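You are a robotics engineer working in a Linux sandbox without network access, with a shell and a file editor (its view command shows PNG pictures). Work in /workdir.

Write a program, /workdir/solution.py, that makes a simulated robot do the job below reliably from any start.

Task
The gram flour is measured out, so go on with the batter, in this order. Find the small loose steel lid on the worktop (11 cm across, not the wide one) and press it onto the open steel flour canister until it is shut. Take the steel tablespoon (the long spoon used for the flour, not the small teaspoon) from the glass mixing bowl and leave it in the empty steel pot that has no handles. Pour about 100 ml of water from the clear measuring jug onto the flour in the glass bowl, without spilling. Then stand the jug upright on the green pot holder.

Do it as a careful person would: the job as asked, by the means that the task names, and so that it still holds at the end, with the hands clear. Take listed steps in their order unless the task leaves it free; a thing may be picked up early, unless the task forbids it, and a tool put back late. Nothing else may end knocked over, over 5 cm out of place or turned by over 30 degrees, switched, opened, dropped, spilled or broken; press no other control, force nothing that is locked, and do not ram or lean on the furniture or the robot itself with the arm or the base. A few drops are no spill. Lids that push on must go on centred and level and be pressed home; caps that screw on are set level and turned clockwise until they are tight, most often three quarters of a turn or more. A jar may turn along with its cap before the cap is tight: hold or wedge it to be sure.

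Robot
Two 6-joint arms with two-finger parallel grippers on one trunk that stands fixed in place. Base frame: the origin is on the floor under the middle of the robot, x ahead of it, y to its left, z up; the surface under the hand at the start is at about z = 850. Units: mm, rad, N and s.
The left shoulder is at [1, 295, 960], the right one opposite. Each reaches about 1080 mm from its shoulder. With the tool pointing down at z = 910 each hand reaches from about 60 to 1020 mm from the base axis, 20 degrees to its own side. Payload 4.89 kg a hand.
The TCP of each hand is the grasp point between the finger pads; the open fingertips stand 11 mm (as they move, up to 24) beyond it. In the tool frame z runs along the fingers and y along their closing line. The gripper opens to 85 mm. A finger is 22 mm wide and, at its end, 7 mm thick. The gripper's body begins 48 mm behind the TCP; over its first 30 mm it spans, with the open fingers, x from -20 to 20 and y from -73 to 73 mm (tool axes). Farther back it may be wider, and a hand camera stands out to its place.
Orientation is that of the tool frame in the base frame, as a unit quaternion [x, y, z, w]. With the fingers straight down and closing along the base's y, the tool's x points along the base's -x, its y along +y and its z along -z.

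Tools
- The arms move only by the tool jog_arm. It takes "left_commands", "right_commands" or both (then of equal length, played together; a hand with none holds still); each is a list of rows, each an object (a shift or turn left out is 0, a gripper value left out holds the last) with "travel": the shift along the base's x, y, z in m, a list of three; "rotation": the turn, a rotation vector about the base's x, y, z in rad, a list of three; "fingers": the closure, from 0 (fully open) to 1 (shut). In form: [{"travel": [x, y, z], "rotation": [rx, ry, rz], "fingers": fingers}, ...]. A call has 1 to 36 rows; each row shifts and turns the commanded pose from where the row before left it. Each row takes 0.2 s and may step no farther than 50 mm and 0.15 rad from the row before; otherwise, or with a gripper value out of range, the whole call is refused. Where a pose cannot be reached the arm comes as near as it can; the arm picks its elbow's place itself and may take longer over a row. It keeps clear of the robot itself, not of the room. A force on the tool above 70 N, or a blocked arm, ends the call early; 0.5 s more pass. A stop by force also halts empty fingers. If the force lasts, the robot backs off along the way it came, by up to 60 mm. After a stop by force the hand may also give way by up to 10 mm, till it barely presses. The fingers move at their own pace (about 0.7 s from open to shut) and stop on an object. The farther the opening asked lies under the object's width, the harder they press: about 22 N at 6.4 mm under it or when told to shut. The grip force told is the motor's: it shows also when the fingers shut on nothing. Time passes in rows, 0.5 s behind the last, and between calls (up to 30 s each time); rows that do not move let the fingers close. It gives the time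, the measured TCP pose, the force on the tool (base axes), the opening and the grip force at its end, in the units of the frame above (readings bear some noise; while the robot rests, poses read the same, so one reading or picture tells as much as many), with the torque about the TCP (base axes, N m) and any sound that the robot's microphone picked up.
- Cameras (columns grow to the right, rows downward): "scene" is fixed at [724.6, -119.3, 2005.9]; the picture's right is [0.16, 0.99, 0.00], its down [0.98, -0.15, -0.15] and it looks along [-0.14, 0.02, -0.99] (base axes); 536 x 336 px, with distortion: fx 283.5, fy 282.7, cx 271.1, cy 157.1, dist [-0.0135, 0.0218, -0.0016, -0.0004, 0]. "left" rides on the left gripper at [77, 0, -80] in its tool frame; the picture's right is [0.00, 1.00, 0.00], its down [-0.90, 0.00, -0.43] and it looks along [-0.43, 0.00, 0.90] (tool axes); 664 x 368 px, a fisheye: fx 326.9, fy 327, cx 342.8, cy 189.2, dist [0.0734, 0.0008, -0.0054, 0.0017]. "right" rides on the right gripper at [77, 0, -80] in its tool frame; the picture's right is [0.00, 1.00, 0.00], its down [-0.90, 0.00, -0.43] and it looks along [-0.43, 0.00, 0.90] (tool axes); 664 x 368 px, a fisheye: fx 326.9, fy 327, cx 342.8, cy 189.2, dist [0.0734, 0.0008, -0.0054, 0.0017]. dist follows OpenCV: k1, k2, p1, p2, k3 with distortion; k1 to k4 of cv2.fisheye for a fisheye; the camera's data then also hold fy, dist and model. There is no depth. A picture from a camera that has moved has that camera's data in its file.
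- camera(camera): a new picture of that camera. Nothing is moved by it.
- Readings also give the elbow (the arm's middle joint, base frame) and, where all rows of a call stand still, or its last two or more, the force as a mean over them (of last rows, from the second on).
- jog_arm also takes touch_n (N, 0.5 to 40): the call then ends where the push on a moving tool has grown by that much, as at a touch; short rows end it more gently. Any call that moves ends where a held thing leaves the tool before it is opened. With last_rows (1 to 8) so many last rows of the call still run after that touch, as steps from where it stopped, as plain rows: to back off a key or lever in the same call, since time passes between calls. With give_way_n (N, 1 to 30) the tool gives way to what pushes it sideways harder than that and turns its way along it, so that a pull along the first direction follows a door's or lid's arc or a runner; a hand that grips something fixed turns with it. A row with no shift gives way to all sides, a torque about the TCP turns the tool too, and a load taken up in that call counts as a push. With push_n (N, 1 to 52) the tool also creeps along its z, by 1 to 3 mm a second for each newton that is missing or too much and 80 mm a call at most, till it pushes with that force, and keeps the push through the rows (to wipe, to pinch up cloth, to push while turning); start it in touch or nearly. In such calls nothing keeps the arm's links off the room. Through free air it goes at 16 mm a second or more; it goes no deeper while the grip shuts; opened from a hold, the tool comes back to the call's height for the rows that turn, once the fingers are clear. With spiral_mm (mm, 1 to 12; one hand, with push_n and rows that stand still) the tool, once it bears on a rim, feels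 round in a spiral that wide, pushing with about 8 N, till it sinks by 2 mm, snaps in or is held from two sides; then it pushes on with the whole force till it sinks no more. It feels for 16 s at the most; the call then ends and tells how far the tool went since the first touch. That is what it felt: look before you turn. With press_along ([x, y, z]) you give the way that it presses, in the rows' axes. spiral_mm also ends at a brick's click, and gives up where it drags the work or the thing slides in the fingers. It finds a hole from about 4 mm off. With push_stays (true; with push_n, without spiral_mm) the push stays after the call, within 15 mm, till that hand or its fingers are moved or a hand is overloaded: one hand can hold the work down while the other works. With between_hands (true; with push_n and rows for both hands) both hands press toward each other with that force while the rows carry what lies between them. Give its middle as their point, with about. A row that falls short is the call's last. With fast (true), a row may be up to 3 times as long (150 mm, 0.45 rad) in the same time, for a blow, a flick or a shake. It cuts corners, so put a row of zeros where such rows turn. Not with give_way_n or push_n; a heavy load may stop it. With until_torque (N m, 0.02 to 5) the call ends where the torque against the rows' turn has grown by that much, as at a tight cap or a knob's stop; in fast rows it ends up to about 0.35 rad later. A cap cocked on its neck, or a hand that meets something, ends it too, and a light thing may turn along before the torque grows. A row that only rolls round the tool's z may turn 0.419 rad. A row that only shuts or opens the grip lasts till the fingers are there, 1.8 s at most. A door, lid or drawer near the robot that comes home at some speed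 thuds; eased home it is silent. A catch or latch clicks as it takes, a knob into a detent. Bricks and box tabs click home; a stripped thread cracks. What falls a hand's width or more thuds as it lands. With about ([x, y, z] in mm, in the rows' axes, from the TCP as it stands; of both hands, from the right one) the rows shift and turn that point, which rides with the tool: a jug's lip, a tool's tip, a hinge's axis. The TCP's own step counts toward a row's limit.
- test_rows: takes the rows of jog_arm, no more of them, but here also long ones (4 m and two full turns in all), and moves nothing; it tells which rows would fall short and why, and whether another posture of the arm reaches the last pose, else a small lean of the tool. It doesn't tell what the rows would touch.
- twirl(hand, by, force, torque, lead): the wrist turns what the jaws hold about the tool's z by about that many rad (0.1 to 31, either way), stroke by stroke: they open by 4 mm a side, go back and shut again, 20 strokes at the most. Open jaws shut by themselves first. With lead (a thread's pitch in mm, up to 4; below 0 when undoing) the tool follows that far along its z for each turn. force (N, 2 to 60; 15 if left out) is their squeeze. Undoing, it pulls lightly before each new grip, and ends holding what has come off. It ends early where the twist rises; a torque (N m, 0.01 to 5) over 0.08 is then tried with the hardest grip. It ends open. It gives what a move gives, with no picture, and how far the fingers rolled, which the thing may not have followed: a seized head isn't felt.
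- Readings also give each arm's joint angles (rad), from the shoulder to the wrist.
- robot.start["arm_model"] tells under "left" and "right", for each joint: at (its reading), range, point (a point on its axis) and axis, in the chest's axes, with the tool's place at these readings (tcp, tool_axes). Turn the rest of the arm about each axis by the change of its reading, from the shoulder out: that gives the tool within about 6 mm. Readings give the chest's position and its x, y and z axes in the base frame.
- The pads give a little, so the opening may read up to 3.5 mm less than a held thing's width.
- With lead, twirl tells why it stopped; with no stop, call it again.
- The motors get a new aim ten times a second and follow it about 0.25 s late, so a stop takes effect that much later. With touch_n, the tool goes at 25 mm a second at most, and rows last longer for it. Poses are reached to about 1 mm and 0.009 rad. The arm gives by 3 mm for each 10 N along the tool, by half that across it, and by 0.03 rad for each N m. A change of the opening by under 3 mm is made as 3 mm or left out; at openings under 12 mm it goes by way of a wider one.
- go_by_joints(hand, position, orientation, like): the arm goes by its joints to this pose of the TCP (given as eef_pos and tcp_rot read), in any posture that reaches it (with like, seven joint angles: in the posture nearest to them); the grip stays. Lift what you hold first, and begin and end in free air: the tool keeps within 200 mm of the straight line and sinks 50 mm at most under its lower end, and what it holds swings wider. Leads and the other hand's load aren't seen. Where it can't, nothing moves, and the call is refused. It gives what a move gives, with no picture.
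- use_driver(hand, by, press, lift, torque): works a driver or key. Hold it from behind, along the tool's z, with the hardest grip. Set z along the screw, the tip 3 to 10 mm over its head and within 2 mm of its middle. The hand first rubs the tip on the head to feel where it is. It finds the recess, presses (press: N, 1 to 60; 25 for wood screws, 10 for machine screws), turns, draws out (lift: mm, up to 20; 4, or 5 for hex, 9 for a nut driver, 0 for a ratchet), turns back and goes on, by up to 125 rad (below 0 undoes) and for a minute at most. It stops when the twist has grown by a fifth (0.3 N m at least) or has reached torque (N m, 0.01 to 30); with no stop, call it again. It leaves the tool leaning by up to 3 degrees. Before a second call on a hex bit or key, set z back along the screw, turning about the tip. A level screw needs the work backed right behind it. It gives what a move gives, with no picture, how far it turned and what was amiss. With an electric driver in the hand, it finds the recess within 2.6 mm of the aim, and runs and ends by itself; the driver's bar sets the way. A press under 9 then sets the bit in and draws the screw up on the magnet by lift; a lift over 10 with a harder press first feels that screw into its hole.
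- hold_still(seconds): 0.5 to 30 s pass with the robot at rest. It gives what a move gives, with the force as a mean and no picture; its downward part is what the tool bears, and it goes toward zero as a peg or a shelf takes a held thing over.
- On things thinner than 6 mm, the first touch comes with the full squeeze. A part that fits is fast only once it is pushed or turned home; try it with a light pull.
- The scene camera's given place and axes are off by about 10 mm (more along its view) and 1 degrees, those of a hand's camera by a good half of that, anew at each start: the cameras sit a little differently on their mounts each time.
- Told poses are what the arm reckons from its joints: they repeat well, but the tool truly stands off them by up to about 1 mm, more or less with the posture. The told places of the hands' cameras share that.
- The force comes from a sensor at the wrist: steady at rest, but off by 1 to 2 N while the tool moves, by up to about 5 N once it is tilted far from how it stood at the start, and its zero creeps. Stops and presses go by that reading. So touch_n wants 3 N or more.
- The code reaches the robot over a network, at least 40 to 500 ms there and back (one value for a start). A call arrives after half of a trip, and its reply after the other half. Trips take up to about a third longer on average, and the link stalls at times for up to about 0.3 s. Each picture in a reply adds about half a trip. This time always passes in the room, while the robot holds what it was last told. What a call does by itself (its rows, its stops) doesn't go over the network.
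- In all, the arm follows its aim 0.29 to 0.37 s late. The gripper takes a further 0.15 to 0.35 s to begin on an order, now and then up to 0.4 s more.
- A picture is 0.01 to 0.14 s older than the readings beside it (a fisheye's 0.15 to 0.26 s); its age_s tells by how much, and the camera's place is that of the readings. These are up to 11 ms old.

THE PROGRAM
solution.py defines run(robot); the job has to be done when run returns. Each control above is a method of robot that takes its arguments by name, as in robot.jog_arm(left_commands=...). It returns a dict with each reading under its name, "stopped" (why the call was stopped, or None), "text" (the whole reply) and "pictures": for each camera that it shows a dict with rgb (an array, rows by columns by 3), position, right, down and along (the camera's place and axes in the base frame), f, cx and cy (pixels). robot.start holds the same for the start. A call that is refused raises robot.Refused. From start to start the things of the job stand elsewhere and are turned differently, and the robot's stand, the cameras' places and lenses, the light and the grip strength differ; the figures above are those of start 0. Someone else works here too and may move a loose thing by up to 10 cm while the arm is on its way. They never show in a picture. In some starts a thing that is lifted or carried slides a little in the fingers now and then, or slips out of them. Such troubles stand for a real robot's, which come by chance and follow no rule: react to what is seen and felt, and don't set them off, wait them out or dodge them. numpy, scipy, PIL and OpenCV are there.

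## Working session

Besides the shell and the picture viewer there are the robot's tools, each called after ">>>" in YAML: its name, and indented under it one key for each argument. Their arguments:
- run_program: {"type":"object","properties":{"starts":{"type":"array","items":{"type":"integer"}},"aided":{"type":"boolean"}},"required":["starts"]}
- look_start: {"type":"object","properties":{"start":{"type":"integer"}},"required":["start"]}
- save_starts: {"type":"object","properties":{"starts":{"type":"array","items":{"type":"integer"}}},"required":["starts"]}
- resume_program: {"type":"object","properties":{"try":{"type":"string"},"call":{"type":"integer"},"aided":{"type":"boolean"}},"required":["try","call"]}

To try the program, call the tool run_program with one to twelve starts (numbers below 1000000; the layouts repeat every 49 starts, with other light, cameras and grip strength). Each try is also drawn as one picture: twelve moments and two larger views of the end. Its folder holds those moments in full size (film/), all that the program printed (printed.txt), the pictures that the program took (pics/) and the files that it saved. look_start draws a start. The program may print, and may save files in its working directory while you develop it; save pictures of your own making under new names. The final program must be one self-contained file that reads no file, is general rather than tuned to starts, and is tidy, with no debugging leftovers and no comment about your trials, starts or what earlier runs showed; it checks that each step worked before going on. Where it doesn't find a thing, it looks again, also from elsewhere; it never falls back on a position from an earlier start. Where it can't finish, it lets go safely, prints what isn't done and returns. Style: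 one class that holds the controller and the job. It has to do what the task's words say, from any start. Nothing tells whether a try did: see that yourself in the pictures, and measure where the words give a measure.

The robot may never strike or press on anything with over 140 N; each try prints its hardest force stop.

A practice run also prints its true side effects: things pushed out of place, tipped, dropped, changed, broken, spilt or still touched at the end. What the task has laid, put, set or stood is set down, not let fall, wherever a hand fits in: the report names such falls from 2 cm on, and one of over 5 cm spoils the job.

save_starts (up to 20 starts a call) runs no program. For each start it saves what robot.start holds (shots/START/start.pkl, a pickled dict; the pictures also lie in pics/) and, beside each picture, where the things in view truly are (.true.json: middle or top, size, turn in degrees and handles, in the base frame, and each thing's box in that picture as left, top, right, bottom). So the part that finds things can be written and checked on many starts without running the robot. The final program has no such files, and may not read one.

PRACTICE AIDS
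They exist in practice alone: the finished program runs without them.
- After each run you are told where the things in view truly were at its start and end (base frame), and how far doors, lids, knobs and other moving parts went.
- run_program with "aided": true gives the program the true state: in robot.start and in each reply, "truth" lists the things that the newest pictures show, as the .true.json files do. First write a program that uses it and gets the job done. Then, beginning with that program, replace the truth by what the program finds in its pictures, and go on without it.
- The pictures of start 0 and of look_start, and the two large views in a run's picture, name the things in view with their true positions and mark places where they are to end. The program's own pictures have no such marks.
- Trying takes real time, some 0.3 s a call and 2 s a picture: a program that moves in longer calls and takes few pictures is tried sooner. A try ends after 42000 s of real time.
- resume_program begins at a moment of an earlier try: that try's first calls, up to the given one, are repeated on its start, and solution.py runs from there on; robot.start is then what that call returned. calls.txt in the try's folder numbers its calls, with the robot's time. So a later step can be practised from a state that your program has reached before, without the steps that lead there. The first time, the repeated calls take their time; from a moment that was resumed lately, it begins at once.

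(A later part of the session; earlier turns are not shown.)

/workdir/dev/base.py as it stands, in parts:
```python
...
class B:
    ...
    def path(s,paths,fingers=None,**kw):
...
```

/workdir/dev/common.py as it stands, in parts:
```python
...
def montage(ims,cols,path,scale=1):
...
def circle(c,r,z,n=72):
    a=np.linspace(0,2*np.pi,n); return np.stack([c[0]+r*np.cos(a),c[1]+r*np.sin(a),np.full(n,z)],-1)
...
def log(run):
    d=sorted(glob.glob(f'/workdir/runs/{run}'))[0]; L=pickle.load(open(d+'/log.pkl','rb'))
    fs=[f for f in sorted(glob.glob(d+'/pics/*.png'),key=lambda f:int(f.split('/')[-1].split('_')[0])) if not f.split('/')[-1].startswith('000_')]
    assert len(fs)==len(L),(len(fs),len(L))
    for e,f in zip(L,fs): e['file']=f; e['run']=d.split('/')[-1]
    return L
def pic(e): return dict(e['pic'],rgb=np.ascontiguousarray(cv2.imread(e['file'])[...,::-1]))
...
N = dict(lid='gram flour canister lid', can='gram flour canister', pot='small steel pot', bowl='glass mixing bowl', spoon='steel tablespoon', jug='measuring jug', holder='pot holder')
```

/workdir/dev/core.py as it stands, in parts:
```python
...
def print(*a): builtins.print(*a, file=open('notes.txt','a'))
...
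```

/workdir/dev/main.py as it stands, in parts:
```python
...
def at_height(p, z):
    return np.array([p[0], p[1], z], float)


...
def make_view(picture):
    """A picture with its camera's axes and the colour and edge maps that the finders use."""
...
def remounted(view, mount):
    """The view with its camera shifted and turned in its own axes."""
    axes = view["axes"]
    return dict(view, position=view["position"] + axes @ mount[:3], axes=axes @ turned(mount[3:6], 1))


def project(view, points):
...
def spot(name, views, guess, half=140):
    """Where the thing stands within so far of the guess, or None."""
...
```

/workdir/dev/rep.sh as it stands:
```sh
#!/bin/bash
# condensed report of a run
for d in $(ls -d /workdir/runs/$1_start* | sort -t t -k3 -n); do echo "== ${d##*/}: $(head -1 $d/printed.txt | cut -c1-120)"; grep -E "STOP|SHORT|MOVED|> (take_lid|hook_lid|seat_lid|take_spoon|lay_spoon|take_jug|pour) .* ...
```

>>> run_program:
  starts: [61,97,92,65,156,303,311,327,339,350,364,378]
  aided: true

```text
start 61: the program ran to its end; ended at 596 s after 311 calls; force stops 0; side effects: none; picture: runs/038_start61/film.png
truly, at the start (base frame, mm): gram flour canister middle [340.0, 124.0, 912.0], turned -35.0 degrees; steel tablespoon middle [868.0, -117.0, 905.0], turned -152.0 degrees; small steel pot middle [430.0, -60.0, 894.0], turned -90.0 degrees; measuring jug middle [716.0, -306.0, 922.0], turned -15.0 degrees; glass mixing bowl middle [902.0, -81.0, 890.0], turned -90.0 degrees; pot holder middle [367.0, -268.0, 856.0], turned -11.0 degrees; gram flour canister lid middle [440.0, 310.0, 859.0], turned -90.0 degrees; ladle middle [600.0, -50.0, 894.0], turned -86.0 degrees; chopped onion bowl middle [700.0, 150.0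, 868.0], turned -90.0 degrees; chopped green chilli bowl middle [695.0, 55.0, 868.0], turned -90.0 degrees; spice box lid middle [645.0, 360.0, 857.0], turned -90.0 degrees
truly, at the end (base frame, mm): gram flour canister middle [337.0, 130.0, 912.0], turned -35.0 degrees; steel tablespoon middle [406.0, -74.0, 904.0], turned -149.0 degrees; small steel pot middle [430.0, -60.0, 894.0], turned -90.0 degrees; measuring jug middle [367.0, -266.0, 933.0], turned 75.0 degrees; glass mixing bowl middle [902.0, -81.0, 890.0], turned -90.0 degrees; pot holder middle [368.0, -268.0, 856.0], turned -11.0 degrees
truly, parts that move: kitchen scale tare button slides from 0 (shut) to 2 (open) mm: -0 at the start, -0 to -0 on the way, -0 at the end; top brown cabinet drawer slides from 0 (shut) to 575 (open) mm: 0 at the start, 0 to 0 on the way, 0 at the end; second brown cabinet drawer slides from 0 (shut) to 575 (open) mm: 0 at the start, 0 to 0 on the way, 0 at the end; big burner knob turns from 0 (shut) to 170 (open) degrees: 0 at the start, 0 to 0 on the way, 0 at the end; pot cupboard drawer slides from 0 (shut) to 575 (open) mm: 0 at the start, 0 to 0 on the way, 0 at the end
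Poured about 97 ml.

start 97: the program ran to its end; ended at 459 s after 232 calls; force stops 0; side effects: none; picture: runs/038_start97/film.png
truly, at the start (base frame, mm): gram flour canister middle [436.0, 104.0, 912.0], turned -144.0 degrees; steel tablespoon middle [868.0, -167.0, 905.0], turned -152.0 degrees; small steel pot middle [392.0, -103.0, 894.0], turned 124.0 degrees; measuring jug middle [744.0, -371.0, 922.0], turned -2.0 degrees; glass mixing bowl middle [902.0, -131.0, 890.0], turned -90.0 degrees; pot holder middle [408.0, -401.0, 856.0], turned -83.0 degrees; ladle middle [600.0, -100.0, 894.0], turned -86.0 degrees; gram flour canister lid middle [440.0, 260.0, 859.0], turned -90.0 degrees; steel kadai pan middle [745.0, -640.0, 1036.0], turned -65.0 degrees; spice box lid middle [645.0, 310.0, 857.0], turned -90.0 degrees; chopped onion bowl middle [700.0, 100.0, 868.0], turned -90.0 degrees; skimmer middle [931.0, -520.0, 1237.0], turned -175.0 degrees; big burner pan support middle [745.0, -640.0, 964.0], turned -90.0 degrees; big burner knob middle [556.0, -640.0, 906.0], turned to 0.0 degrees (shut 0.0, open 170.0); chopped coriander bowl middle [705.0, -90.0, 868.0], turned -90.0 degrees; chopped green chilli bowl middle [695.0, 5.0, 868.0], turned -90.0 degrees
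truly, at the end (base frame, mm): gram flour canister middle [426.0, 106.0, 912.0], turned -142.0 degrees; steel tablespoon middle [371.0, -122.0, 904.0], turned -139.0 degrees; small steel pot middle [392.0, -103.0, 894.0], turned 125.0 degrees; measuring jug middle [400.0, -389.0, 933.0], turned 80.0 degrees; glass mixing bowl middle [902.0, -131.0, 890.0], turned -90.0 degrees; pot holder middle [408.0, -401.0, 856.0], turned -83.0 degrees
truly, parts that move: big burner knob turns from 0 (shut) to 170 (open) degrees: 0 at the start, 0 to 0 on the way, 0 at the end; kitchen scale tare button slides from 0 (shut) to 2 (open) mm: -0 at the start, -0 to -0 on the way, -0 at the end; top brown cabinet drawer slides from 0 (shut) to 575 (open) mm: 0 at the start, 0 to 0 on the way, 0 at the end; pot cupboard drawer slides from 0 (shut) to 575 (open) mm: 0 at the start, 0 to 0 on the way, 0 at the end
Poured about 106 ml.

start 92: the program ran to its end; ended at 462 s after 232 calls; force stops 0; side effects: none; picture: runs/038_start92/film.png
truly, at the start (base frame, mm): gram flour canister middle [467.0, 153.0, 912.0], turned -23.0 degrees; steel tablespoon middle [868.0, -117.0, 905.0], turned -152.0 degrees; small steel pot middle [383.0, -43.0, 894.0], turned 89.0 degrees; measuring jug middle [729.0, -293.0, 922.0], turned 3.0 degrees; glass mixing bowl middle [902.0, -81.0, 890.0], turned -90.0 degrees; pot holder middle [404.0, -375.0, 856.0], turned -121.0 degrees; ladle middle [600.0, -50.0, 894.0], turned -86.0 degrees; gram flour canister lid middle [440.0, 310.0, 859.0], turned -90.0 degrees; big burner knob middle [556.0, -590.0, 906.0], turned to 0.0 degrees (shut 0.0, open 170.0); steel kadai pan middle [745.0, -590.0, 1036.0],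 turned -65.0 degrees; chopped coriander bowl middle [705.0, -40.0, 868.0], turned -90.0 degrees
truly, at the end (base frame, mm): gram flour canister middle [474.0, 156.0, 912.0], turned -22.0 degrees; steel tablespoon middle [365.0, -65.0, 904.0], turned -129.0 degrees; small steel pot middle [383.0, -43.0, 894.0], turned 89.0 degrees; measuring jug middle [398.0, -354.0, 933.0], turned 79.0 degrees; glass mixing bowl middle [902.0, -81.0, 890.0], turned -90.0 degrees; pot holder middle [404.0, -375.0, 856.0], turned -121.0 degrees; gram flour canister lid middle [474.0, 156.0, 970.0], turned -90.0 degrees
truly, parts that move: big burner knob turns from 0 (shut) to 170 (open) degrees: 0 at the start, 0 to 0 on the way, 0 at the end; kitchen scale tare button slides from 0 (shut) to 2 (open) mm: -0 at the start, -0 to -0 on the way, -0 at the end; top brown cabinet drawer slides from 0 (shut) to 575 (open) mm: 0 at the start, 0 to 0 on the way, 0 at the end; pot cupboard drawer slides from 0 (shut) to 575 (open) mm: 0 at the start, 0 to 0 on the way, 0 at the end
Poured about 95 ml.

start 65: the program ran to its end; ended at 502 s after 260 calls; force stops 0; side effects: none; picture: runs/038_start65/film.png
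truly, at the start (base frame, mm): gram flour canister middle [447.0, 164.0, 912.0], turned -121.0 degrees; steel tablespoon middle [968.0, -117.0, 905.0], turned -152.0 degrees; small steel pot middle [450.0, -87.0, 894.0], turned -165.0 degrees; measuring jug middle [815.0, -265.0, 922.0], turned -125.0 degrees; glass mixing bowl middle [1002.0, -81.0, 890.0], turned -90.0 degrees; pot holder middle [481.0, -292.0, 856.0], turned -90.0 degrees
truly, at the end (base frame, mm): gram flour canister middle [442.0, 172.0, 912.0], turned -120.0 degrees; steel tablespoon middle [428.0, -105.0, 905.0], turned -138.0 degrees; small steel pot middle [450.0, -87.0, 894.0], turned -166.0 degrees; measuring jug middle [472.0, -278.0, 933.0], turned 84.0 degrees; glass mixing bowl middle [1002.0, -81.0, 890.0], turned -90.0 degrees; pot holder middle [481.0, -292.0, 856.0], turned -90.0 degrees; gram flour canister lid middle [442.0, 172.0, 970.0], turned -90.0 degrees
truly, parts that move: kitchen scale tare button slides from 0 (shut) to 2 (open) mm: -0 at the start, -0 to -0 on the way, -0 at the end; top brown cabinet drawer slides from 0 (shut) to 575 (open) mm: 0 at the start, 0 to 0 on the way, 0 at the end; pot cupboard drawer slides from 0 (shut) to 575 (open) mm: 0 at the start, 0 to 0 on the way, 0 at the end; big burner knob turns from 0 (shut) to 170 (open) degrees: 0 at the start, 0 to 0 on the way, 0 at the end
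Poured about 106 ml.

start 156: the program ran to its end; ended at 418 s after 238 calls; force stops 0; side effects: none; picture: runs/038_start156/film.png
truly, at the start (base frame, mm): gram flour canister middle [543.0, 161.0, 912.0], turned 148.0 degrees; steel tablespoon middle [968.0, -117.0, 905.0], turned -152.0 degrees; small steel pot middle [498.0, -53.0, 894.0], turned -37.0 degrees; measuring jug middle [855.0, -285.0, 922.0], turned 178.0 degrees; glass mixing bowl middle [1002.0, -81.0, 890.0], turned -90.0 degrees; pot holder middle [505.0, -359.0, 856.0], turned -177.0 degrees; ladle middle [700.0, -50.0, 894.0], turned -86.0 degrees
truly, at the end (base frame, mm): gram flour canister middle [551.0, 162.0, 912.0], turned 147.0 degrees; steel tablespoon middle [476.0, -71.0, 904.0], turned -140.0 degrees; small steel pot middle [498.0, -53.0, 894.0], turned -37.0 degrees; measuring jug middle [505.0, -334.0, 933.0], turned 82.0 degrees; glass mixing bowl middle [1002.0, -81.0, 890.0], turned -90.0 degrees; pot holder middle [504.0, -359.0, 856.0], turned -177.0 degrees
truly, parts that move: kitchen scale tare button slides from 0 (shut) to 2 (open) mm: -0 at the start, -0 to -0 on the way, -0 at the end; big burner knob turns from 0 (shut) to 170 (open) degrees: 0 at the start, 0 to 0 on the way, 0 at the end; pot cupboard drawer slides from 0 (shut) to 575 (open) mm: 0 at the start, 0 to 0 on the way, 0 at the end
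Poured about 98 ml.

start 303: the program ran to its end; ended at 467 s after 234 calls; force stops 0; side effects: none; picture: runs/038_start303/film.png
truly, at the start (base frame, mm): gram flour canister middle [543.0, 161.0, 912.0], turned 148.0 degrees; steel tablespoon middle [968.0, -117.0, 905.0], turned -152.0 degrees; small steel pot middle [498.0, -53.0, 894.0], turned -37.0 degrees; measuring jug middle [855.0, -286.0, 922.0], turned 178.0 degrees; glass mixing bowl middle [1002.0, -81.0, 890.0], turned -90.0 degrees; pot holder middle [505.0, -359.0, 856.0], turned -177.0 degrees
truly, at the end (base frame, mm): gram flour canister middle [550.0, 163.0, 912.0], turned 150.0 degrees; steel tablespoon middle [477.0, -73.0, 905.0], turned -140.0 degrees; small steel pot middle [498.0, -53.0, 894.0], turned -37.0 degrees; measuring jug middle [506.0, -334.0, 933.0], turned 82.0 degrees; glass mixing bowl middle [1002.0, -81.0, 890.0], turned -90.0 degrees; pot holder middle [504.0, -359.0, 856.0], turned -177.0 degrees
truly, parts that move: kitchen scale tare button slides from 0 (shut) to 2 (open) mm: -0 at the start, -0 to -0 on the way, -0 at the end; big burner knob turns from 0 (shut) to 170 (open) degrees: 0 at the start, 0 to 0 on the way, 0 at the end; pot cupboard drawer slides from 0 (shut) to 575 (open) mm: 0 at the start, 0 to 0 on the way, 0 at the end
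Poured about 96 ml.

start 311: the program ran to its end; ended at 443 s after 232 calls; force stops 0; side effects: none; picture: runs/038_start311/film.png
truly, at the start (base frame, mm): gram flour canister middle [442.0, 104.0, 912.0], turned -158.0 degrees; steel tablespoon middle [868.0, -117.0, 905.0], turned -152.0 degrees; small steel pot middle [386.0, -76.0, 894.0], turned -7.0 degrees; measuring jug middle [715.0, -265.0, 922.0], turned -125.0 degrees; glass mixing bowl middle [902.0, -81.0, 890.0], turned -90.0 degrees; pot holder middle [406.0, -317.0, 856.0], turned 28.0 degrees; gram flour canister lid middle [440.0, 310.0, 859.0], turned -90.0 degrees; ladle middle [600.0, -50.0, 894.0], turned -86.0 degrees; chopped green chilli bowl middle [695.0, 55.0, 868.0], turned -90.0 degrees; chopped onion bowl middle [700.0, 150.0, 868.0], turned -90.0 degrees
truly, at the end (base frame, mm): gram flour canister middle [437.0, 112.0, 912.0], turned -158.0 degrees; steel tablespoon middle [368.0, -98.0, 904.0], turned -130.0 degrees; small steel pot middle [386.0, -76.0, 894.0], turned -7.0 degrees; measuring jug middle [411.0, -315.0, 933.0], turned 76.0 degrees; glass mixing bowl middle [902.0, -81.0, 890.0], turned -90.0 degrees; pot holder middle [406.0, -317.0, 856.0], turned 28.0 degrees
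truly, parts that move: kitchen scale tare button slides from 0 (shut) to 2 (open) mm: -0 at the start, -0 to -0 on the way, -0 at the end; big burner knob turns from 0 (shut) to 170 (open) degrees: 0 at the start, 0 to 0 on the way, 0 at the end; pot cupboard drawer slides from 0 (shut) to 575 (open) mm: 0 at the start, 0 to 0 on the way, 0 at the end
Poured about 97 ml.

start 327: the program ran to its end; ended at 662 s after 344 calls; force stops 0; side effects: none; picture: runs/038_start327/film.png
truly, at the start (base frame, mm): gram flour canister middle [433.0, 172.0, 912.0], turned -15.0 degrees; steel tablespoon middle [868.0, -67.0, 905.0], turned -152.0 degrees; small steel pot middle [405.0, -27.0, 894.0], turned 108.0 degrees; measuring jug middle [782.0, -250.0, 922.0], turned 178.0 degrees; glass mixing bowl middle [902.0, -31.0, 890.0], turned -90.0 degrees; pot holder middle [378.0, -263.0, 856.0], turned 12.0 degrees; chopped onion bowl middle [700.0, 200.0, 868.0], turned -90.0 degrees; chopped green chilli bowl middle [695.0, 105.0, 868.0], turned -90.0 degrees; gram flour canister lid middle [440.0, 360.0, 859.0], turned -90.0 degrees; chopped coriander bowl middle [705.0, 10.0, 868.0], turned -90.0 degrees; ladle middle [600.0, 0.0, 894.0], turned -86.0 degrees; spice box lid middle [645.0, 410.0, 857.0], turned -90.0 degrees
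truly, at the end (base frame, mm): gram flour canister middle [427.0, 177.0, 912.0], turned -16.0 degrees; steel tablespoon middle [387.0, -49.0, 904.0], turned -130.0 degrees; small steel pot middle [405.0, -27.0, 894.0], turned 108.0 degrees; measuring jug middle [380.0, -260.0, 933.0], turned 90.0 degrees; glass mixing bowl middle [902.0, -31.0, 890.0], turned -90.0 degrees; pot holder middle [379.0, -263.0, 856.0], turned 12.0 degrees; gram flour canister lid middle [427.0, 177.0, 970.0], turned -91.0 degrees
truly, parts that move: kitchen scale tare button slides from 0 (shut) to 2 (open) mm: -0 at the start, -0 to -0 on the way, -0 at the end; top brown cabinet drawer slides from 0 (shut) to 575 (open) mm: 0 at the start, 0 to 0 on the way, 0 at the end; second brown cabinet drawer slides from 0 (shut) to 575 (open) mm: 0 at the start, 0 to 0 on the way, 0 at the end; big burner knob turns from 0 (shut) to 170 (open) degrees: 0 at the start, 0 to 0 on the way, 0 at the end; pot cupboard drawer slides from 0 (shut) to 575 (open) mm: 0 at the start, 0 to 0 on the way, 0 at the end
Poured about 110 ml.

start 339: the program ran to its end; ended at 520 s after 234 calls; force stops 0; side effects: none; picture: runs/038_start339/film.png
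truly, at the start (base frame, mm): gram flour canister middle [414.0, 106.0, 912.0], turned 163.0 degrees; steel tablespoon middle [868.0, -117.0, 905.0], turned -152.0 degrees; small steel pot middle [361.0, -79.0, 894.0], turned -170.0 degrees; measuring jug middle [716.0, -300.0, 922.0], turned -170.0 degrees; glass mixing bowl middle [902.0, -81.0, 890.0], turned -90.0 degrees; pot holder middle [372.0, -350.0, 856.0], turned 174.0 degrees; ladle middle [600.0, -50.0, 894.0], turned -86.0 degrees
truly, at the end (base frame, mm): gram flour canister middle [410.0, 112.0, 912.0], turned 160.0 degrees; steel tablespoon middle [342.0, -101.0, 904.0], turned -132.0 degrees; small steel pot middle [361.0, -79.0, 894.0], turned -170.0 degrees; measuring jug middle [375.0, -325.0, 933.0], turned 80.0 degrees; glass mixing bowl middle [902.0, -81.0, 890.0], turned -90.0 degrees; pot holder middle [372.0, -350.0, 856.0], turned 175.0 degrees
truly, parts that move: kitchen scale tare button slides from 0 (shut) to 2 (open) mm: -0 at the start, -0 to -0 on the way, -0 at the end; big burner knob turns from 0 (shut) to 170 (open) degrees: 0 at the start, 0 to 0 on the way, 0 at the end; pot cupboard drawer slides from 0 (shut) to 575 (open) mm: 0 at the start, 0 to 0 on the way, 0 at the end
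Poured about 111 ml.

start 350: the program ran to its end; ended at 429 s after 233 calls; force stops 0; side effects: none; picture: runs/038_start350/film.png
truly, at the start (base frame, mm): gram flour canister middle [501.0, 120.0, 912.0], turned -179.0 degrees; steel tablespoon middle [918.0, -117.0, 905.0], turned -152.0 degrees; small steel pot middle [439.0, -60.0, 894.0], turned -21.0 degrees; measuring jug middle [765.0, -265.0, 922.0], turned -125.0 degrees; glass mixing bowl middle [952.0, -81.0, 890.0], turned -90.0 degrees; pot holder middle [508.0, -346.0, 856.0], turned -114.0 degrees; gram flour canister lid middle [490.0, 310.0, 859.0], turned -90.0 degrees; ladle middle [650.0, -50.0, 894.0], turned -86.0 degrees; spice box lid middle [695.0, 360.0, 857.0], turned -90.0 degrees; chopped onion bowl middle [750.0, 150.0, 868.0], turned -90.0 degrees; chopped green chilli bowl middle [745.0, 55.0, 868.0], turned -90.0 degrees; teaspoon middle [500.0, 500.0, 857.0], turned -90.0 degrees; big burner knob middle [606.0, -590.0, 906.0], turned to 0.0 degrees (shut 0.0, open 170.0); steel kadai pan middle [795.0, -590.0, 1036.0], turned -65.0 degrees; kitchen scale tare button middle [632.0, 550.0, 869.0], slid to -0.0 (shut 0.0, open 2.0); coriander powder cup middle [872.0, 313.0, 868.0], turned -90.0 degrees
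truly, at the end (base frame, mm): gram flour canister middle [494.0, 125.0, 912.0], turned 180.0 degrees; steel tablespoon middle [418.0, -80.0, 904.0], turned -142.0 degrees; small steel pot middle [439.0, -60.0, 894.0], turned -21.0 degrees; measuring jug middle [502.0, -328.0, 933.0], turned 76.0 degrees; glass mixing bowl middle [952.0, -81.0, 890.0], turned -90.0 degrees; pot holder middle [508.0, -347.0, 856.0], turned -114.0 degrees
truly, parts that move: big burner knob turns from 0 (shut) to 170 (open) degrees: 0 at the start, 0 to 0 on the way, 0 at the end; kitchen scale tare button slides from 0 (shut) to 2 (open) mm: -0 at the start, -0 to -0 on the way, -0 at the end; pot cupboard drawer slides from 0 (shut) to 575 (open) mm: 0 at the start, 0 to 0 on the way, 0 at the end
Poured about 97 ml.

start 364: the program ran to its end; ended at 459 s after 232 calls; force stops 0; side effects: none; picture: runs/038_start364/film.png
truly, at the start (base frame, mm): gram flour canister middle [433.0, 92.0, 912.0], turned -149.0 degrees; steel tablespoon middle [868.0, -167.0, 905.0], turned -152.0 degrees; small steel pot middle [365.0, -103.0, 894.0], turned -123.0 degrees; measuring jug middle [689.0, -343.0, 922.0], turned -172.0 degrees; glass mixing bowl middle [902.0, -131.0, 890.0], turned -90.0 degrees; pot holder middle [368.0, -389.0, 856.0], turned -179.0 degrees; ladle middle [600.0, -100.0, 894.0], turned -86.0 degrees; gram flour canister lid middle [440.0, 260.0, 859.0], turned -90.0 degrees
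truly, at the end (base frame, mm): gram flour canister middle [425.0, 95.0, 912.0], turned -152.0 degrees; steel tablespoon middle [346.0, -124.0, 904.0], turned -130.0 degrees; small steel pot middle [365.0, -103.0, 894.0], turned -123.0 degrees; measuring jug middle [368.0, -364.0, 933.0], turned 84.0 degrees; glass mixing bowl middle [902.0, -131.0, 890.0], turned -90.0 degrees; pot holder middle [368.0, -389.0, 856.0], turned -179.0 degrees
truly, parts that move: kitchen scale tare button slides from 0 (shut) to 2 (open) mm: -0 at the start, -0 to -0 on the way, -0 at the end; big burner knob turns from 0 (shut) to 170 (open) degrees: 0 at the start, 0 to 0 on the way, 0 at the end; pot cupboard drawer slides from 0 (shut) to 575 (open) mm: 0 at the start, 0 to 0 on the way, 0 at the end
Poured about 99 ml.

start 378: the program ran to its end; ended at 462 s after 232 calls; force stops 0; side effects: none; picture: runs/038_start378/film.png
truly, at the start (base frame, mm): gram flour canister middle [373.0, 116.0, 912.0], turned 6.0 degrees; steel tablespoon middle [918.0, -117.0, 905.0], turned -152.0 degrees; small steel pot middle [464.0, -99.0, 894.0], turned 129.0 degrees; measuring jug middle [724.0, -311.0, 922.0], turned -3.0 degrees; glass mixing bowl middle [952.0, -81.0, 890.0], turned -90.0 degrees; pot holder middle [409.0, -348.0, 856.0], turned -171.0 degrees; gram flour canister lid middle [490.0, 310.0, 859.0], turned -90.0 degrees; ladle middle [650.0, -50.0, 894.0], turned -86.0 degrees; big burner knob middle [606.0, -590.0, 906.0], turned to 0.0 degrees (shut 0.0, open 170.0); steel kadai pan middle [795.0, -590.0, 1036.0], turned -65.0 degrees
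truly, at the end (base frame, mm): gram flour canister middle [370.0, 125.0, 912.0], turned 3.0 degrees; steel tablespoon middle [442.0, -116.0, 904.0], turned -140.0 degrees; small steel pot middle [464.0, -99.0, 894.0], turned 129.0 degrees; measuring jug middle [408.0, -322.0, 933.0], turned 81.0 degrees; glass mixing bowl middle [952.0, -81.0, 890.0], turned -90.0 degrees; pot holder middle [408.0, -348.0, 856.0], turned -171.0 degrees
truly, parts that move: big burner knob turns from 0 (shut) to 170 (open) degrees: 0 at the start, 0 to 0 on the way, 0 at the end; kitchen scale tare button slides from 0 (shut) to 2 (open) mm: -0 at the start, -0 to -0 on the way, -0 at the end; top brown cabinet drawer slides from 0 (shut) to 575 (open) mm: 0 at the start, 0 to 0 on the way, 0 at the end; pot cupboard drawer slides from 0 (shut) to 575 (open) mm: 0 at the start, 0 to 0 on the way, 0 at the end
Poured about 92 ml.
```

```bash
cd /workdir; dev/rep.sh 038 14
```

```text
== 038_start61: Poured about 97 ml.
   81 > take_lid #19  = False T[440, 310, 859] y-90 t0  
  118 > take_lid #26  = False T[440, 310, 859] y-90 t0  
  154 > take_lid #33  = False T[440, 310, 859] y-90 t0  
  191 > take_lid #40  = False T[440, 310, 859] y-90 t0  
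   ml: 413 411 315 | tilt 62.24T | jugs 2
== 038_start65: Poured about 106 ml.
   ml: 387 388 281 281 | tilt 63.42T | jugs 3
== 038_start92: Poured about 95 ml.
   ml: 339 339 244 | tilt 65.63T | jugs 2
== 038_start97: Poured about 106 ml.
   ml: 409 407 302 | tilt 62.42T | jugs 2
== 038_start156: Poured about 98 ml.
  343 > pour #55 ([1001.6  -81.4  850. ] 63.68) = False T[867, -249, 922] y84 t0 w31.9 
   ml: 381 380 283 | tilt 63.68F | jugs 2
== 038_start303: Poured about 96 ml.
   ml: 450 449 354 | tilt 60.52T | jugs 2
== 038_start311: Poured about 97 ml.
   ml: 351 350 255 | tilt 65.05T | jugs 2
== 038_start327: Poured about 110 ml.
  352 > pour #55 ([902.4 -31.2 850. ] 64.13) = False T[768, -192, 922] y90 t0 w32.0 
  429 > pour #64 ([902. -31. 850.] 64.13) = False T[772, -190, 922] y91 t0 w32.0 
  507 > pour #78 ([902.1 -31.4 850. ] 64.13) = False T[767, -205, 922] y89 t0 w32.0 
   ml: 371 369 368 288 285 286 261 | tilt 64.13F 64.13F 64.13F 64.13T | jugs 3
== 038_start339: Poured about 111 ml.
   ml: 427 430 316 | tilt 61.56T | jugs 2
== 038_start350: Poured about 97 ml.
   ml: 332 331 235 | tilt 65.93T | jugs 2
== 038_start364: Poured about 99 ml.
   ml: 345 349 246 | tilt 65.34T | jugs 2
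== 038_start378: Poured about 92 ml.
   ml: 468 467 375 | tilt 59.71T | jugs 2
```

View /workdir/runs/038_start378/film.png

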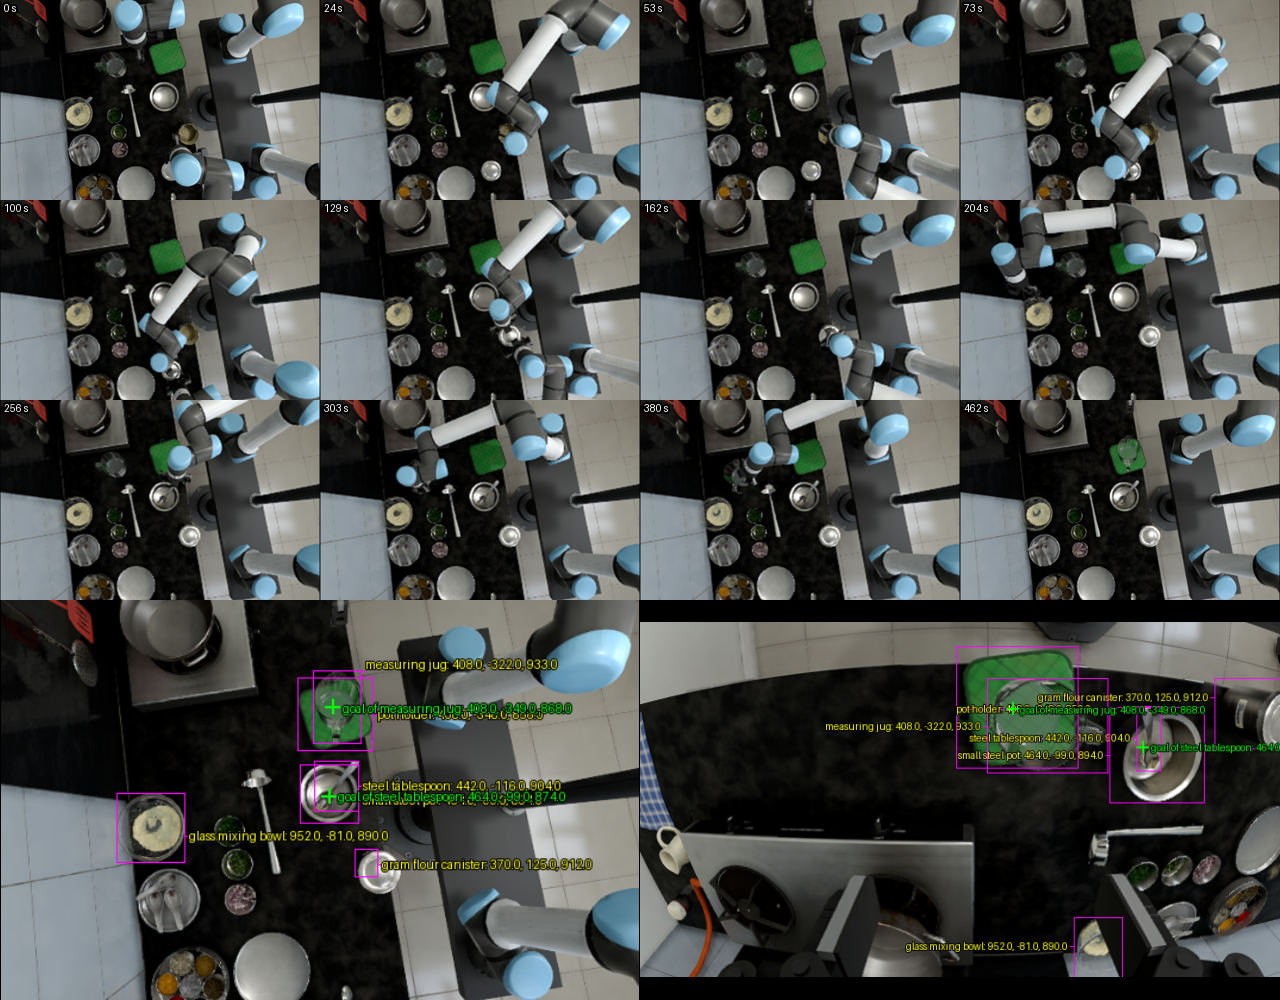

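```bash
cd /workdir; sed -n 1,62p runs/038_start61/notes.txt | cut -c1-150; echo; sed -n '/ 2[89][0-9] /,$p' runs/038_start327/held.txt | cut -c1-150 | head -70
```

```text
    3 > survey #0 (420) = None   
    7   spot #1 (canister) = [341.  114.1 850. ] T[340, 124, 912] y-35 t0  
    9   spot #2 (canister) = [341.3 113.3 850. ] T[340, 124, 912] y-35 t0  
   24   fit_mount #6  = [ 4.4  5.7 -1.3 -0.5  0.5  0.1]   
   35   spot #7 (canister) = [338.3 115.1 850. ] T[340, 124, 912] y-35 t0  
   37   spot #8 (canister) = [338.3 115.  850. ] T[340, 124, 912] y-35 t0  
   51   fit_mount #12  = [ 4.  -6.6  3.8 -0.5  0.6  0. ]   
   57   spot #13 (canister) = [340.  122.6 850. ] T[340, 124, 912] y-35 t0  
   59   spot #14 (canister) = [340.1 122.7 850. ] T[340, 124, 912] y-35 t0  
   62   spot #15 (lid) = [441.2 308.8 850. ] T[440, 310, 859] y-90 t0  
   64   spot #16 (lid) = [441.3 308.8 850. ] T[440, 310, 859] y-90 t0  
   64 test every row is in reach
   73   spot #17 (lid) = [440.7 308.3 850. ] T[440, 310, 859] y-90 t0  
   81   fit_lid #19  = ([445.2 306.1 852.1] [-2.6 -4.8  0. ]) T[440, 310, 859] y-90 t0  
   81 > take_lid #19  = False T[440, 310, 859] y-90 t0  
   81 side -69
   94   spot #20 (canister) = [340.3 122.9 850. ] T[340, 124, 912] y-35 t0  
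   96   spot #21 (canister) = [340.1 122.7 850. ] T[340, 124, 912] y-35 t0  
   98   spot #22 (lid) = [441.  308.7 850. ] T[440, 310, 859] y-90 t0  
  100   spot #23 (lid) = [441.1 308.5 850. ] T[440, 310, 859] y-90 t0  
  100 test every row is in reach
  109   spot #24 (lid) = [440.6 307.9 850. ] T[440, 310, 859] y-90 t0  
  118   fit_lid #26  = ([445.1 305.9 852. ] [-2.9 -4.6  0. ]) T[440, 310, 859] y-90 t0  
  118 > take_lid #26  = False T[440, 310, 859] y-90 t0  
  118 side -69
  130   spot #27 (canister) = [340.2 123.1 850. ] T[340, 124, 912] y-35 t0  
  132   spot #28 (canister) = [340.1 122.9 850. ] T[340, 124, 912] y-35 t0  
  135   spot #29 (lid) = [441.1 308.7 850. ] T[440, 310, 859] y-90 t0  
  137   spot #30 (lid) = [441.2 308.7 850. ] T[440, 310, 859] y-90 t0  
  137 test every row is in reach
  146   spot #31 (lid) = [440.6 308.1 850. ] T[440, 310, 859] y-90 t0  
  154   fit_lid #33  = ([445.1 306.4 851.8] [-2.4 -4.4  0. ]) T[440, 310, 859] y-90 t0  
  154 > take_lid #33  = False T[440, 310, 859] y-90 t0  
  154 side -69
  167   spot #34 (canister) = [340.1 122.7 850. ] T[340, 124, 912] y-35 t0  
  168   spot #35 (canister) = [340.7 122.6 850. ] T[340, 124, 912] y-35 t0  
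  171   spot #36 (lid) = [441.2 308.5 850. ] T[440, 310, 859] y-90 t0  
  173   spot #37 (lid) = [441.2 308.6 850. ] T[440, 310, 859] y-90 t0  
  173 test every row is in reach
  182   spot #38 (lid) = [440.7 307.9 850. ] T[440, 310, 859] y-90 t0  
  191   fit_lid #40  = ([445.5 305.6 852.2] [-2.8 -4.8  0. ]) T[440, 310, 859] y-90 t0  
  191 > take_lid #40  = False T[440, 310, 859] y-90 t0  
  191 side -69
  203   spot #41 (canister) = [340.1 122.7 850. ] T[340, 124, 912] y-35 t0  
  205   spot #42 (canister) = [340.1 122.8 850. ] T[340, 124, 912] y-35 t0  
  208   spot #43 (lid) = [441.1 308.6 850. ] T[440, 310, 859] y-90 t0  
  210   spot #44 (lid) = [440.9 308.6 850. ] T[440, 310, 859] y-90 t0  
  210 test every row is in reach
  219   spot #45 (lid) = [440.2 308.3 850. ] T[440, 310, 859] y-90 t0  
  227   fit_lid #47  = ([439.4 309.5 851.5] [-0.   0.7  0. ]) T[440, 310, 859] y-90 t0  
  245   fit_lid #49  = ([440.7 307.3 859.7] [-1.1 -0.4  0. ]) T[440, 308, 868] y-91 t1  
  245 > take_lid #49  = True T[440, 308, 868] y-91 t1  
  245 side -69
  254   fit_lid #51  = ([ 339.5  125.3 1075.8] [-0.2  0.1  0. ]) T[340, 124, 1084] y-91 t1  
  290 > hook_lid #51  = True T[337, 130, 971] y-91 t0  
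  290   fit_lid #53  = ([335.9 131.2 962.8] [0.6 0.8 0. ]) T[337, 130, 971] y-91 t0  
  294 > seat_lid #53  = True T[337, 131, 971] y-91 t0  
  303 touch press_lid  z 1003.9 1320.6 w85.1
  305 TEXT press_lid ['heard: snap']
  311 SHORT left 18 press_lid [ 336.9  129.2 1037.1]
  313 touch press_lid  z 1002.6 1320.5 w85.1
  321 > press_lid #53  = None T[337, 130, 970] y-91 t0  

  281 pour_water/shift_jug/carry_along [ 807.2 -207.   988.5] w 5.3 F [ 0.2  0.3 -5.4] T [0.02, -0.24, -0.03]
  284 pour_water/shift_jug/set_down [ 807.1 -206.9  960.4] w 5.3 F [ 0.1  0.1 -5.1] T [0.04, -0.28, 0.0]
  285 pour_water/shift_jug/set_down [ 806.7 -206.9  960.4] w 5.3 F [ 0.5 -0.1 -3.5] T [0.02, -0.28, -0.01]
  313 pour_water/pour/take_jug/grip [ 733.9 -168.5  967.1] w 8.0 F [-0.2 -1.   1.5] T [0.4, 0.1, 0.11]
  317 r_water/pour/carry_jug/carry/carry_along [ 733.6 -168.8 1081.6] w 7.7 F [-0.5 -1.6 -5.9] T [0.47, -0.02, 0.07]
  325 r_water/pour/carry_jug/carry/carry_along [ 830.4  103.7 1110.7] w 6.8 F [-0.1 -2.6 -5.3] T [0.37, 0.07, 0.18]
  327 r_water/pour/carry_jug/carry/carry_along [ 864.3   95.7 1088.5] w 5.6 F [-0.2 -1.9 -5.8] T [0.25, 0.04, 0.15]
  329 pour_water/pour/carry/carry_along [ 830.6  103.3 1146.1] w 5.6 F [ 0.1 -2.5 -5.7] T [0.37, 0.06, 0.17]
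  336 pour_water/pour/carry/carry_along [ 733.  -168.1 1116.9] w 5.3 F [-0.4 -1.  -5. ] T [0.37, 0.12, 0.06]
  347 pour_water/pour/set_down [ 733.5 -168.9  974.4] w 5.3 F [-0.2 -1.1 -3. ] T [0.4, 0.06, 0.13]
  348 pour_water/pour/set_down [ 733.1 -168.5  974.2] w 5.3 F [-0.8 -1.4 -5.1] T [0.38, 0.05, 0.07]
  379 pour_water/pour/take_jug/grip [ 744.3 -156.5  967.4] w 8.0 F [-0.8 -1.1  2.2] T [0.46, 0.09, 0.1]
  383 r_water/pour/carry_jug/carry/carry_along [ 744.5 -157.3 1081.2] w 7.7 F [-0.7 -1.7 -5.6] T [0.47, 0.02, 0.08]
  390 r_water/pour/carry_jug/carry/carry_along [ 829.8  102.7 1109.7] w 7.7 F [-0.6 -2.5 -5.8] T [0.41, -0.04, 0.18]
  392 r_water/pour/carry_jug/carry/carry_along [ 863.2   95.  1087.5] w 7.7 F [-0.6 -2.4 -5.1] T [0.26, 0.06, 0.16]
  394 r_water/pour/carry_jug/carry/carry_along [ 886.4   84.3 1072.4] w 7.7 F [-0.5 -2.9 -5.5] T [0.23, 0.05, 0.21]
  405 pour_water/pour/carry_along [ 883.2   63.  1070.4] w 7.7 F [ 0.1 -2.6 -4.8] T [0.11, 0.06, 0.25]
  407 pour_water/pour/carry/carry_along [ 886.8   84.  1072.2] w 7.7 F [-0.1 -3.1 -4.6] T [0.23, 0.06, 0.27]
  409 pour_water/pour/carry/carry_along [ 863.6   95.4 1087.8] w 7.7 F [ 0.3 -2.5 -4.9] T [0.32, 0.05, 0.24]
  410 pour_water/pour/carry/carry_along [ 830.6  102.8 1110.3] w 7.7 F [-0.1 -2.  -4.8] T [0.35, 0.02, 0.15]
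  417 pour_water/pour/carry/carry_along [ 745.4 -156.5 1081. ] w 7.7 F [-0.6 -1.1 -4.1] T [0.35, 0.05, 0.05]
  419 pour_water/pour/carry/carry_along [ 744.4 -156.6 1011.6] w 7.7 F [-0.7 -1.5 -4.1] T [0.39, 0.04, 0.11]
  423 pour_water/pour/set_down [ 745.6 -156.7  969.3] w 7.7 F [-1.  -1.3 -1.9] T [0.31, 0.08, 0.08]
  424 pour_water/pour/set_down [ 744.5 -156.8  969.3] w 7.7 F [-0.1 -1.3 -2.6] T [0.33, 0.02, 0.07]
  455 pour_water/shift_jug/take_jug/grip [ 717.2 -204.2  960.8] w 5.3 F [-0.2 -0.2  0.1] T [0.01, 0.21, -0.02]
  457 er/shift_jug/carry_jug/carry/carry_along [ 716.9 -204.6  988.2] w 5.3 F [-0.5 -0.7 -5. ] T [0.06, 0.15, -0.01]
  459 pour_water/shift_jug/carry_along [ 696.8 -211.   988.7] w 5.3 F [-0.2 -0.3 -4.2] T [0.08, 0.17, 0.0]
  462 pour_water/shift_jug/set_down [ 696.7 -211.3  962.5] w 5.3 F [-0.3 -0.4 -2.4] T [0.1, 0.13, 0.02]
  463 pour_water/shift_jug/set_down [ 696.6 -211.3  962.5] w 5.3 F [ 0.  -0.2 -2.4] T [0.07, 0.11, 0.01]
  492 pour_water/pour/take_jug/grip [ 735.3 -167.6  966.9] w 8.0 F [-0.7 -1.   0.9] T [0.41, 0.06, 0.08]
  496 r_water/pour/carry_jug/carry/carry_along [ 735.2 -167.8 1082.3] w 5.6 F [ 0.1 -1.3 -4.5] T [0.38, -0.01, 0.11]
  502 pour_water/pour/set_down [ 735.1 -167.7 1002.2] w 5.6 F [-0.7 -1.3 -2.6] T [0.41, 0.07, 0.09]
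  503 pour_water/pour/set_down [ 735.2 -167.5 1002.1] w 5.6 F [-0.8 -1.3 -2.5] T [0.35, 0.09, 0.08]
  535 pour_water/pour/take_jug/grip [ 742.6 -168.8  967.2] w 8.0 F [-0.3 -1.6  0.9] T [0.36, 0.01, 0.09]
  539 r_water/pour/carry_jug/carry/carry_along [ 743.5 -169.  1081.4] w 8.0 F [-0.9 -2.  -5.1] T [0.46, -0.07, 0.1]
  546 r_water/pour/carry_jug/carry/carry_along [ 829.7  103.2 1110.6] w 8.0 F [-0.2 -2.9 -5.1] T [0.46, -0.02, 0.2]
  548 r_water/pour/carry_jug/carry/carry_along [ 863.4   95.8 1088.3] w 8.0 F [-0.1 -2.7 -5.1] T [0.36, -0.01, 0.21]
  550 r_water/pour/carry_jug/carry/carry_along [ 886.2   84.8 1072.5] w 8.0 F [-0.1 -2.8 -5.1] T [0.29, 0.02, 0.26]
  561 pour_water/pour/carry_along [ 883.    60.5 1071.2] w 8.0 F [ 0.6 -3.2 -5.3] T [0.19, 0.02, 0.35]
  564 pour_water/pour/carry/carry_along [ 887.   85. 1073.] w 8.0 F [ 0.4 -3.5 -5.3] T [0.38, -0.01, 0.32]
  565 pour_water/pour/carry/carry_along [ 863.6   95.7 1088.8] w 8.0 F [ 0.2 -2.8 -4.9] T [0.38, 0.01, 0.24]
  567 pour_water/pour/carry/carry_along [ 830.2  102.9 1111.1] w 8.0 F [ 0.2 -2.7 -4.9] T [0.44, 0.03, 0.2]
  574 pour_water/pour/carry/carry_along [ 743.8 -169.  1082.1] w 8.0 F [-0.3 -1.5 -4.3] T [0.39, 0.01, 0.08]
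  576 pour_water/pour/carry/carry_along [ 743.8 -168.8 1011.9] w 8.0 F [-0.7 -1.8 -4.4] T [0.43, -0.03, 0.1]
  580 pour_water/pour/set_down [ 743.6 -168.4  967.1] w 8.0 F [-0.5 -1.9 -2.7] T [0.45, -0.03, 0.13]
  581 pour_water/pour/set_down [ 743.2 -168.6  967. ] w 8.0 F [-0.6 -1.8 -3.4] T [0.48, 0.08, 0.15]
  615 stand_jug/shift_jug/take_jug/grip [ 711.8 -217.3  960.3] w 5.3 F [ 0.  -1.1 -0.1] T [0.16, 0.06, 0.01]
  619 ug/shift_jug/carry_jug/carry/carry_along [ 711.5 -217.3 1069.8] w 5.3 F [ 0.1 -0.9 -5. ] T [0.11, 0.21, -0.02]
  629 stand_jug/shift_jug/carry_along [ 323.7 -271.1 1082.8] w 4.8 F [ 0.5 -0.7 -4.5] T [0.12, 0.28, 0.0]
  633 stand_jug/shift_jug/glance/look/travel [ 323.7 -271.1 1082.8] w 4.8 F [ 0.3 -1.  -4.8] T [0.16, 0.24, 0.0]
  637 stand_jug/shift_jug/glance/park/travel [ 323.8 -271.  1082.8] w 4.8 F [ 0.  -0.9 -4.9] T [0.15, 0.18, 0.01]
  640 stand_jug/shift_jug/carry/carry_along [ 323.9 -271.  1018. ] w 4.8 F [ 0.2 -0.8 -4.1] T [0.11, 0.24, -0.02]
  644 stand_jug/shift_jug/set_down [ 323.7 -271.   972.9] w 4.8 F [ 0.4 -0.8 -3.4] T [0.18, 0.03, -0.01]
  645 stand_jug/shift_jug/set_down [ 323.8 -271.   972.9] w 4.8 F [ 0.7 -0.9 -2.9] T [0.2, 0.03, -0.01]
```

```bash
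cd /workdir; sed -n '/lay_spoon/,$p' runs/038_start65/notes.txt | cut -c1-150 | head -70
```

```text
  224 touch lay_spoon/set_down  z 1320.1 949.3 w17.2
  235   spot #37 (pot) = [449.7 -87.5 850. ] T[450, -87, 894] y-166 t0  
  237   spot #38 (pot) = [449.6 -87.5 850. ] T[450, -87, 894] y-166 t0  
  244   spot_handle #40  = [ 366.1 -156.6  960.4 -139.4   22.7] T[428, -105, 905] y-138 t19  
  244 > lay_spoon #40  = True T[428, -105, 905] y-138 t19 w85.1 
  248   spot #41 (bowl) = [1001.6  -80.3  850. ] T[1002, -81, 890] y-90 t0  
  250   spot #42 (bowl) = [1001.9  -80.4  850. ] T[1002, -81, 890] y-90 t0  
  252   spot #43 (jug) = [ 825.1 -251.3  850. ] T[815, -265, 922] y-125 t0  
  254   spot #44 (jug) = [ 825.5 -251.1  850. ] T[815, -265, 922] y-125 t0  
  260   fit_jug #47  = ([ 825.4 -252.   849.8] 57.08 0.77) T[815, -265, 922] y-125 t0  
  260   water_in_jug #47  = 387.31   
  267   fit_jug #48  = ([ 824.2 -252.9  850.2] 55.40 0.72) T[815, -265, 922] y-125 t0  
  273 > take_jug #48  = True T[817, -265, 923] y-126 t1 w5.3 
  288 touch pour_water/shift_jug/set_down  z 1320.1 960.7 w5.3
  291 touch pour_water/shift_jug/set_down  z 1320.1 960.7 w5.3
  297 > shift_jug #48 ([ 851.9 -270.4  850. ]) = None T[856, -258, 922] y77 t0 w38.0 
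  302   spot #49 (jug) = [ 854.5 -270.4  850. ] T[856, -258, 922] y77 t0  
  304   spot #50 (jug) = [ 854.7 -270.8  850. ] T[856, -258, 922] y77 t0  
  310   fit_jug #53  = ([ 854.6 -270.8  849.7] 255.58 0.75) T[856, -258, 922] y77 t0  
  310   water_in_jug #53  = 388.46   
  316   fit_jug #54  = ([ 852.7 -268.7  849.8] -102.43 0.71) T[856, -258, 922] y77 t0  
  322 > take_jug #54  = True T[855, -258, 923] y76 t1 w7.9 
  363 touch pour_water/pour/set_down  z 1320.1 967.3 w7.9
  368 touch pour_water/pour/set_down  z 1320.1 967.3 w7.9
  373 > pour #55 ([1001.9  -80.4  850. ] 63.42) = True T[858, -259, 922] y76 t0 w32.3 
  376   spot #56 (jug) = [ 856.2 -272.3  850. ] T[858, -259, 922] y76 t0  
  378   spot #57 (jug) = [ 856.2 -272.6  850. ] T[858, -259, 922] y76 t0  
  384   fit_jug #60  = ([ 856.2 -272.7  849.5] 254.98 0.72) T[858, -259, 922] y76 t0  
  384   water_in_jug #60  = 281.29   
  387   spot #61 (pot holder) = [ 470.  -291.8  850. ] T[481, -292, 856] y-90 t0  
  389   spot #62 (pot holder) = [ 471.2 -291.8  850. ] T[481, -292, 856] y-90 t0  
  397   fit_jug #63  = ([ 853.6 -271.6  850. ] -101.37 0.78) T[858, -259, 922] y76 t0  
  403 > take_jug #63  = True T[859, -259, 923] y77 t0 w5.3 
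  408 touch stand_jug/shift_jug/set_down  z 1320.1 964.5 w3.6
  416 touch stand_jug/shift_jug/set_down  z 1320.1 964.5 w3.6
  422 > shift_jug #63 ([ 471.2 -291.8  862. ]) = None T[858, -260, 922] y84 t0 w38.0 
  426   spot #64 (pot holder) = [ 470.  -291.8  850. ] T[481, -292, 856] y-90 t0  
  428   spot #65 (pot holder) = [ 470.  -291.8  850. ] T[481, -292, 856] y-90 t0  
  432   spot #66 (jug) = [ 858.6 -273.9  850. ] T[858, -260, 922] y84 t0  
  434   spot #67 (jug) = [ 858.6 -274.1  850. ] T[858, -260, 922] y84 t0  
  436   spot #68 (jug) = [ 858.7 -273.9  850. ] T[858, -260, 922] y84 t0  
  438   spot #69 (jug) = [ 858.7 -273.8  850. ] T[858, -260, 922] y84 t0  
  444   fit_jug #72  = ([ 858.7 -273.8  849.5] 262.49 0.74) T[858, -260, 922] y84 t0  
  444   water_in_jug #72  = 281.28   
  450   fit_jug #73  = ([ 856.1 -272.7  850.3] -94.74 0.77) T[858, -260, 922] y84 t0  
  456 > take_jug #73  = True T[860, -261, 923] y83 t0 w5.3 
  474   spot #74 (pot holder) = [ 470.  -290.5  850. ] T[481, -292, 856] y-90 t0  
  489 > shift_jug #74 ([ 470.  -291.8  862. ]) = None T[472, -278, 933] y84 t1 w38.0 
  493   spot #75 (pot holder) = [ 468.8 -293.   850. ] T[481, -292, 856] y-90 t0  
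  495   spot #76 (pot holder) = [ 468.8 -293.   850. ] T[481, -292, 856] y-90 t0  
  498   spot #77 (jug) = [ 471.1 -291.6  862. ] T[472, -278, 933] y84 t1  
  500   spot #78 (jug) = [ 471.1 -291.1  862. ] T[472, -278, 933] y84 t1  
```

```bash
cd /workdir/dev; cat > /tmp/v.py <<'EOF'
import sys; sys.path.insert(0,'/workdir/dev')
from common import *
import main as m
ims=[]
for r in ('038_start65','038_start327','038_start378','038_start92'):
    L=log(r)
    es=[e for e in L if e['tag'].startswith('stand_jug/find')]
    e=es[1]; v=m.remounted(m.make_view(pic(e)),e['mount']); t=e['truth'][N['holder']]
    c=np.array(t['centre']); p=m.spot('pot holder',[v],m.at_height(c,850)); print(r,t,p)
    g=np.arange(-150,150,0.75); X,Y=np.meshgrid(c[0]+g,c[1]+g,indexing='ij')
    uv=m.project(v,np.dstack([X,Y,np.full_like(X,862)])).astype(np.float32)
    im=cv2.remap(v['rgb'],uv[...,0],uv[...,1],cv2.INTER_CUBIC).copy()
    cv2.circle(im,(200,200),3,(255,0,0),-1); cv2.circle(im,(int(200+(p[1]-c[1])/.75),int(200+(p[0]-c[0])/.75)),3,(255,255,0),-1)
    ims.append(im)
montage(ims,4,'/workdir/viz/a.png')
EOF
python3 /tmp/v.py; grep -il "spil" ../runs/*/printed.txt ../runs/*/*.txt 2>/dev/null | head; ls ../runs/038_start65
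```

```text
038_start65 {'name': 'pot holder', 'centre': [481.0, -292.0, 856.0], 'size': [182.0, 201.0, 12.0], 'yaw': -90.0, 'tilt': 0, 'foot_top_z': [850.0, 862.0]} [ 471. -292.  850.]
038_start327 {'name': 'pot holder', 'centre': [378.0, -263.0, 856.0], 'size': [182.0, 201.0, 12.0], 'yaw': 12.0, 'tilt': 0, 'foot_top_z': [850.0, 862.0]} [ 379.25 -274.25  850.  ]
038_start378 {'name': 'pot holder', 'centre': [409.0, -348.0, 856.0], 'size': [182.0, 201.0, 12.0], 'yaw': -171.0, 'tilt': 0, 'foot_top_z': [850.0, 862.0]} [ 406.5  -336.75  850.  ]
038_start92 {'name': 'pot holder', 'centre': [404.0, -375.0, 856.0], 'size': [182.0, 201.0, 12.0], 'yaw': -121.0, 'tilt': 0, 'foot_top_z': [850.0, 862.0]} [ 392.75 -368.75  850.  ]
calls.txt
film
film.png
held.txt
lid.txt
log.pkl
notes.txt
pics
printed.txt
solution.py
```

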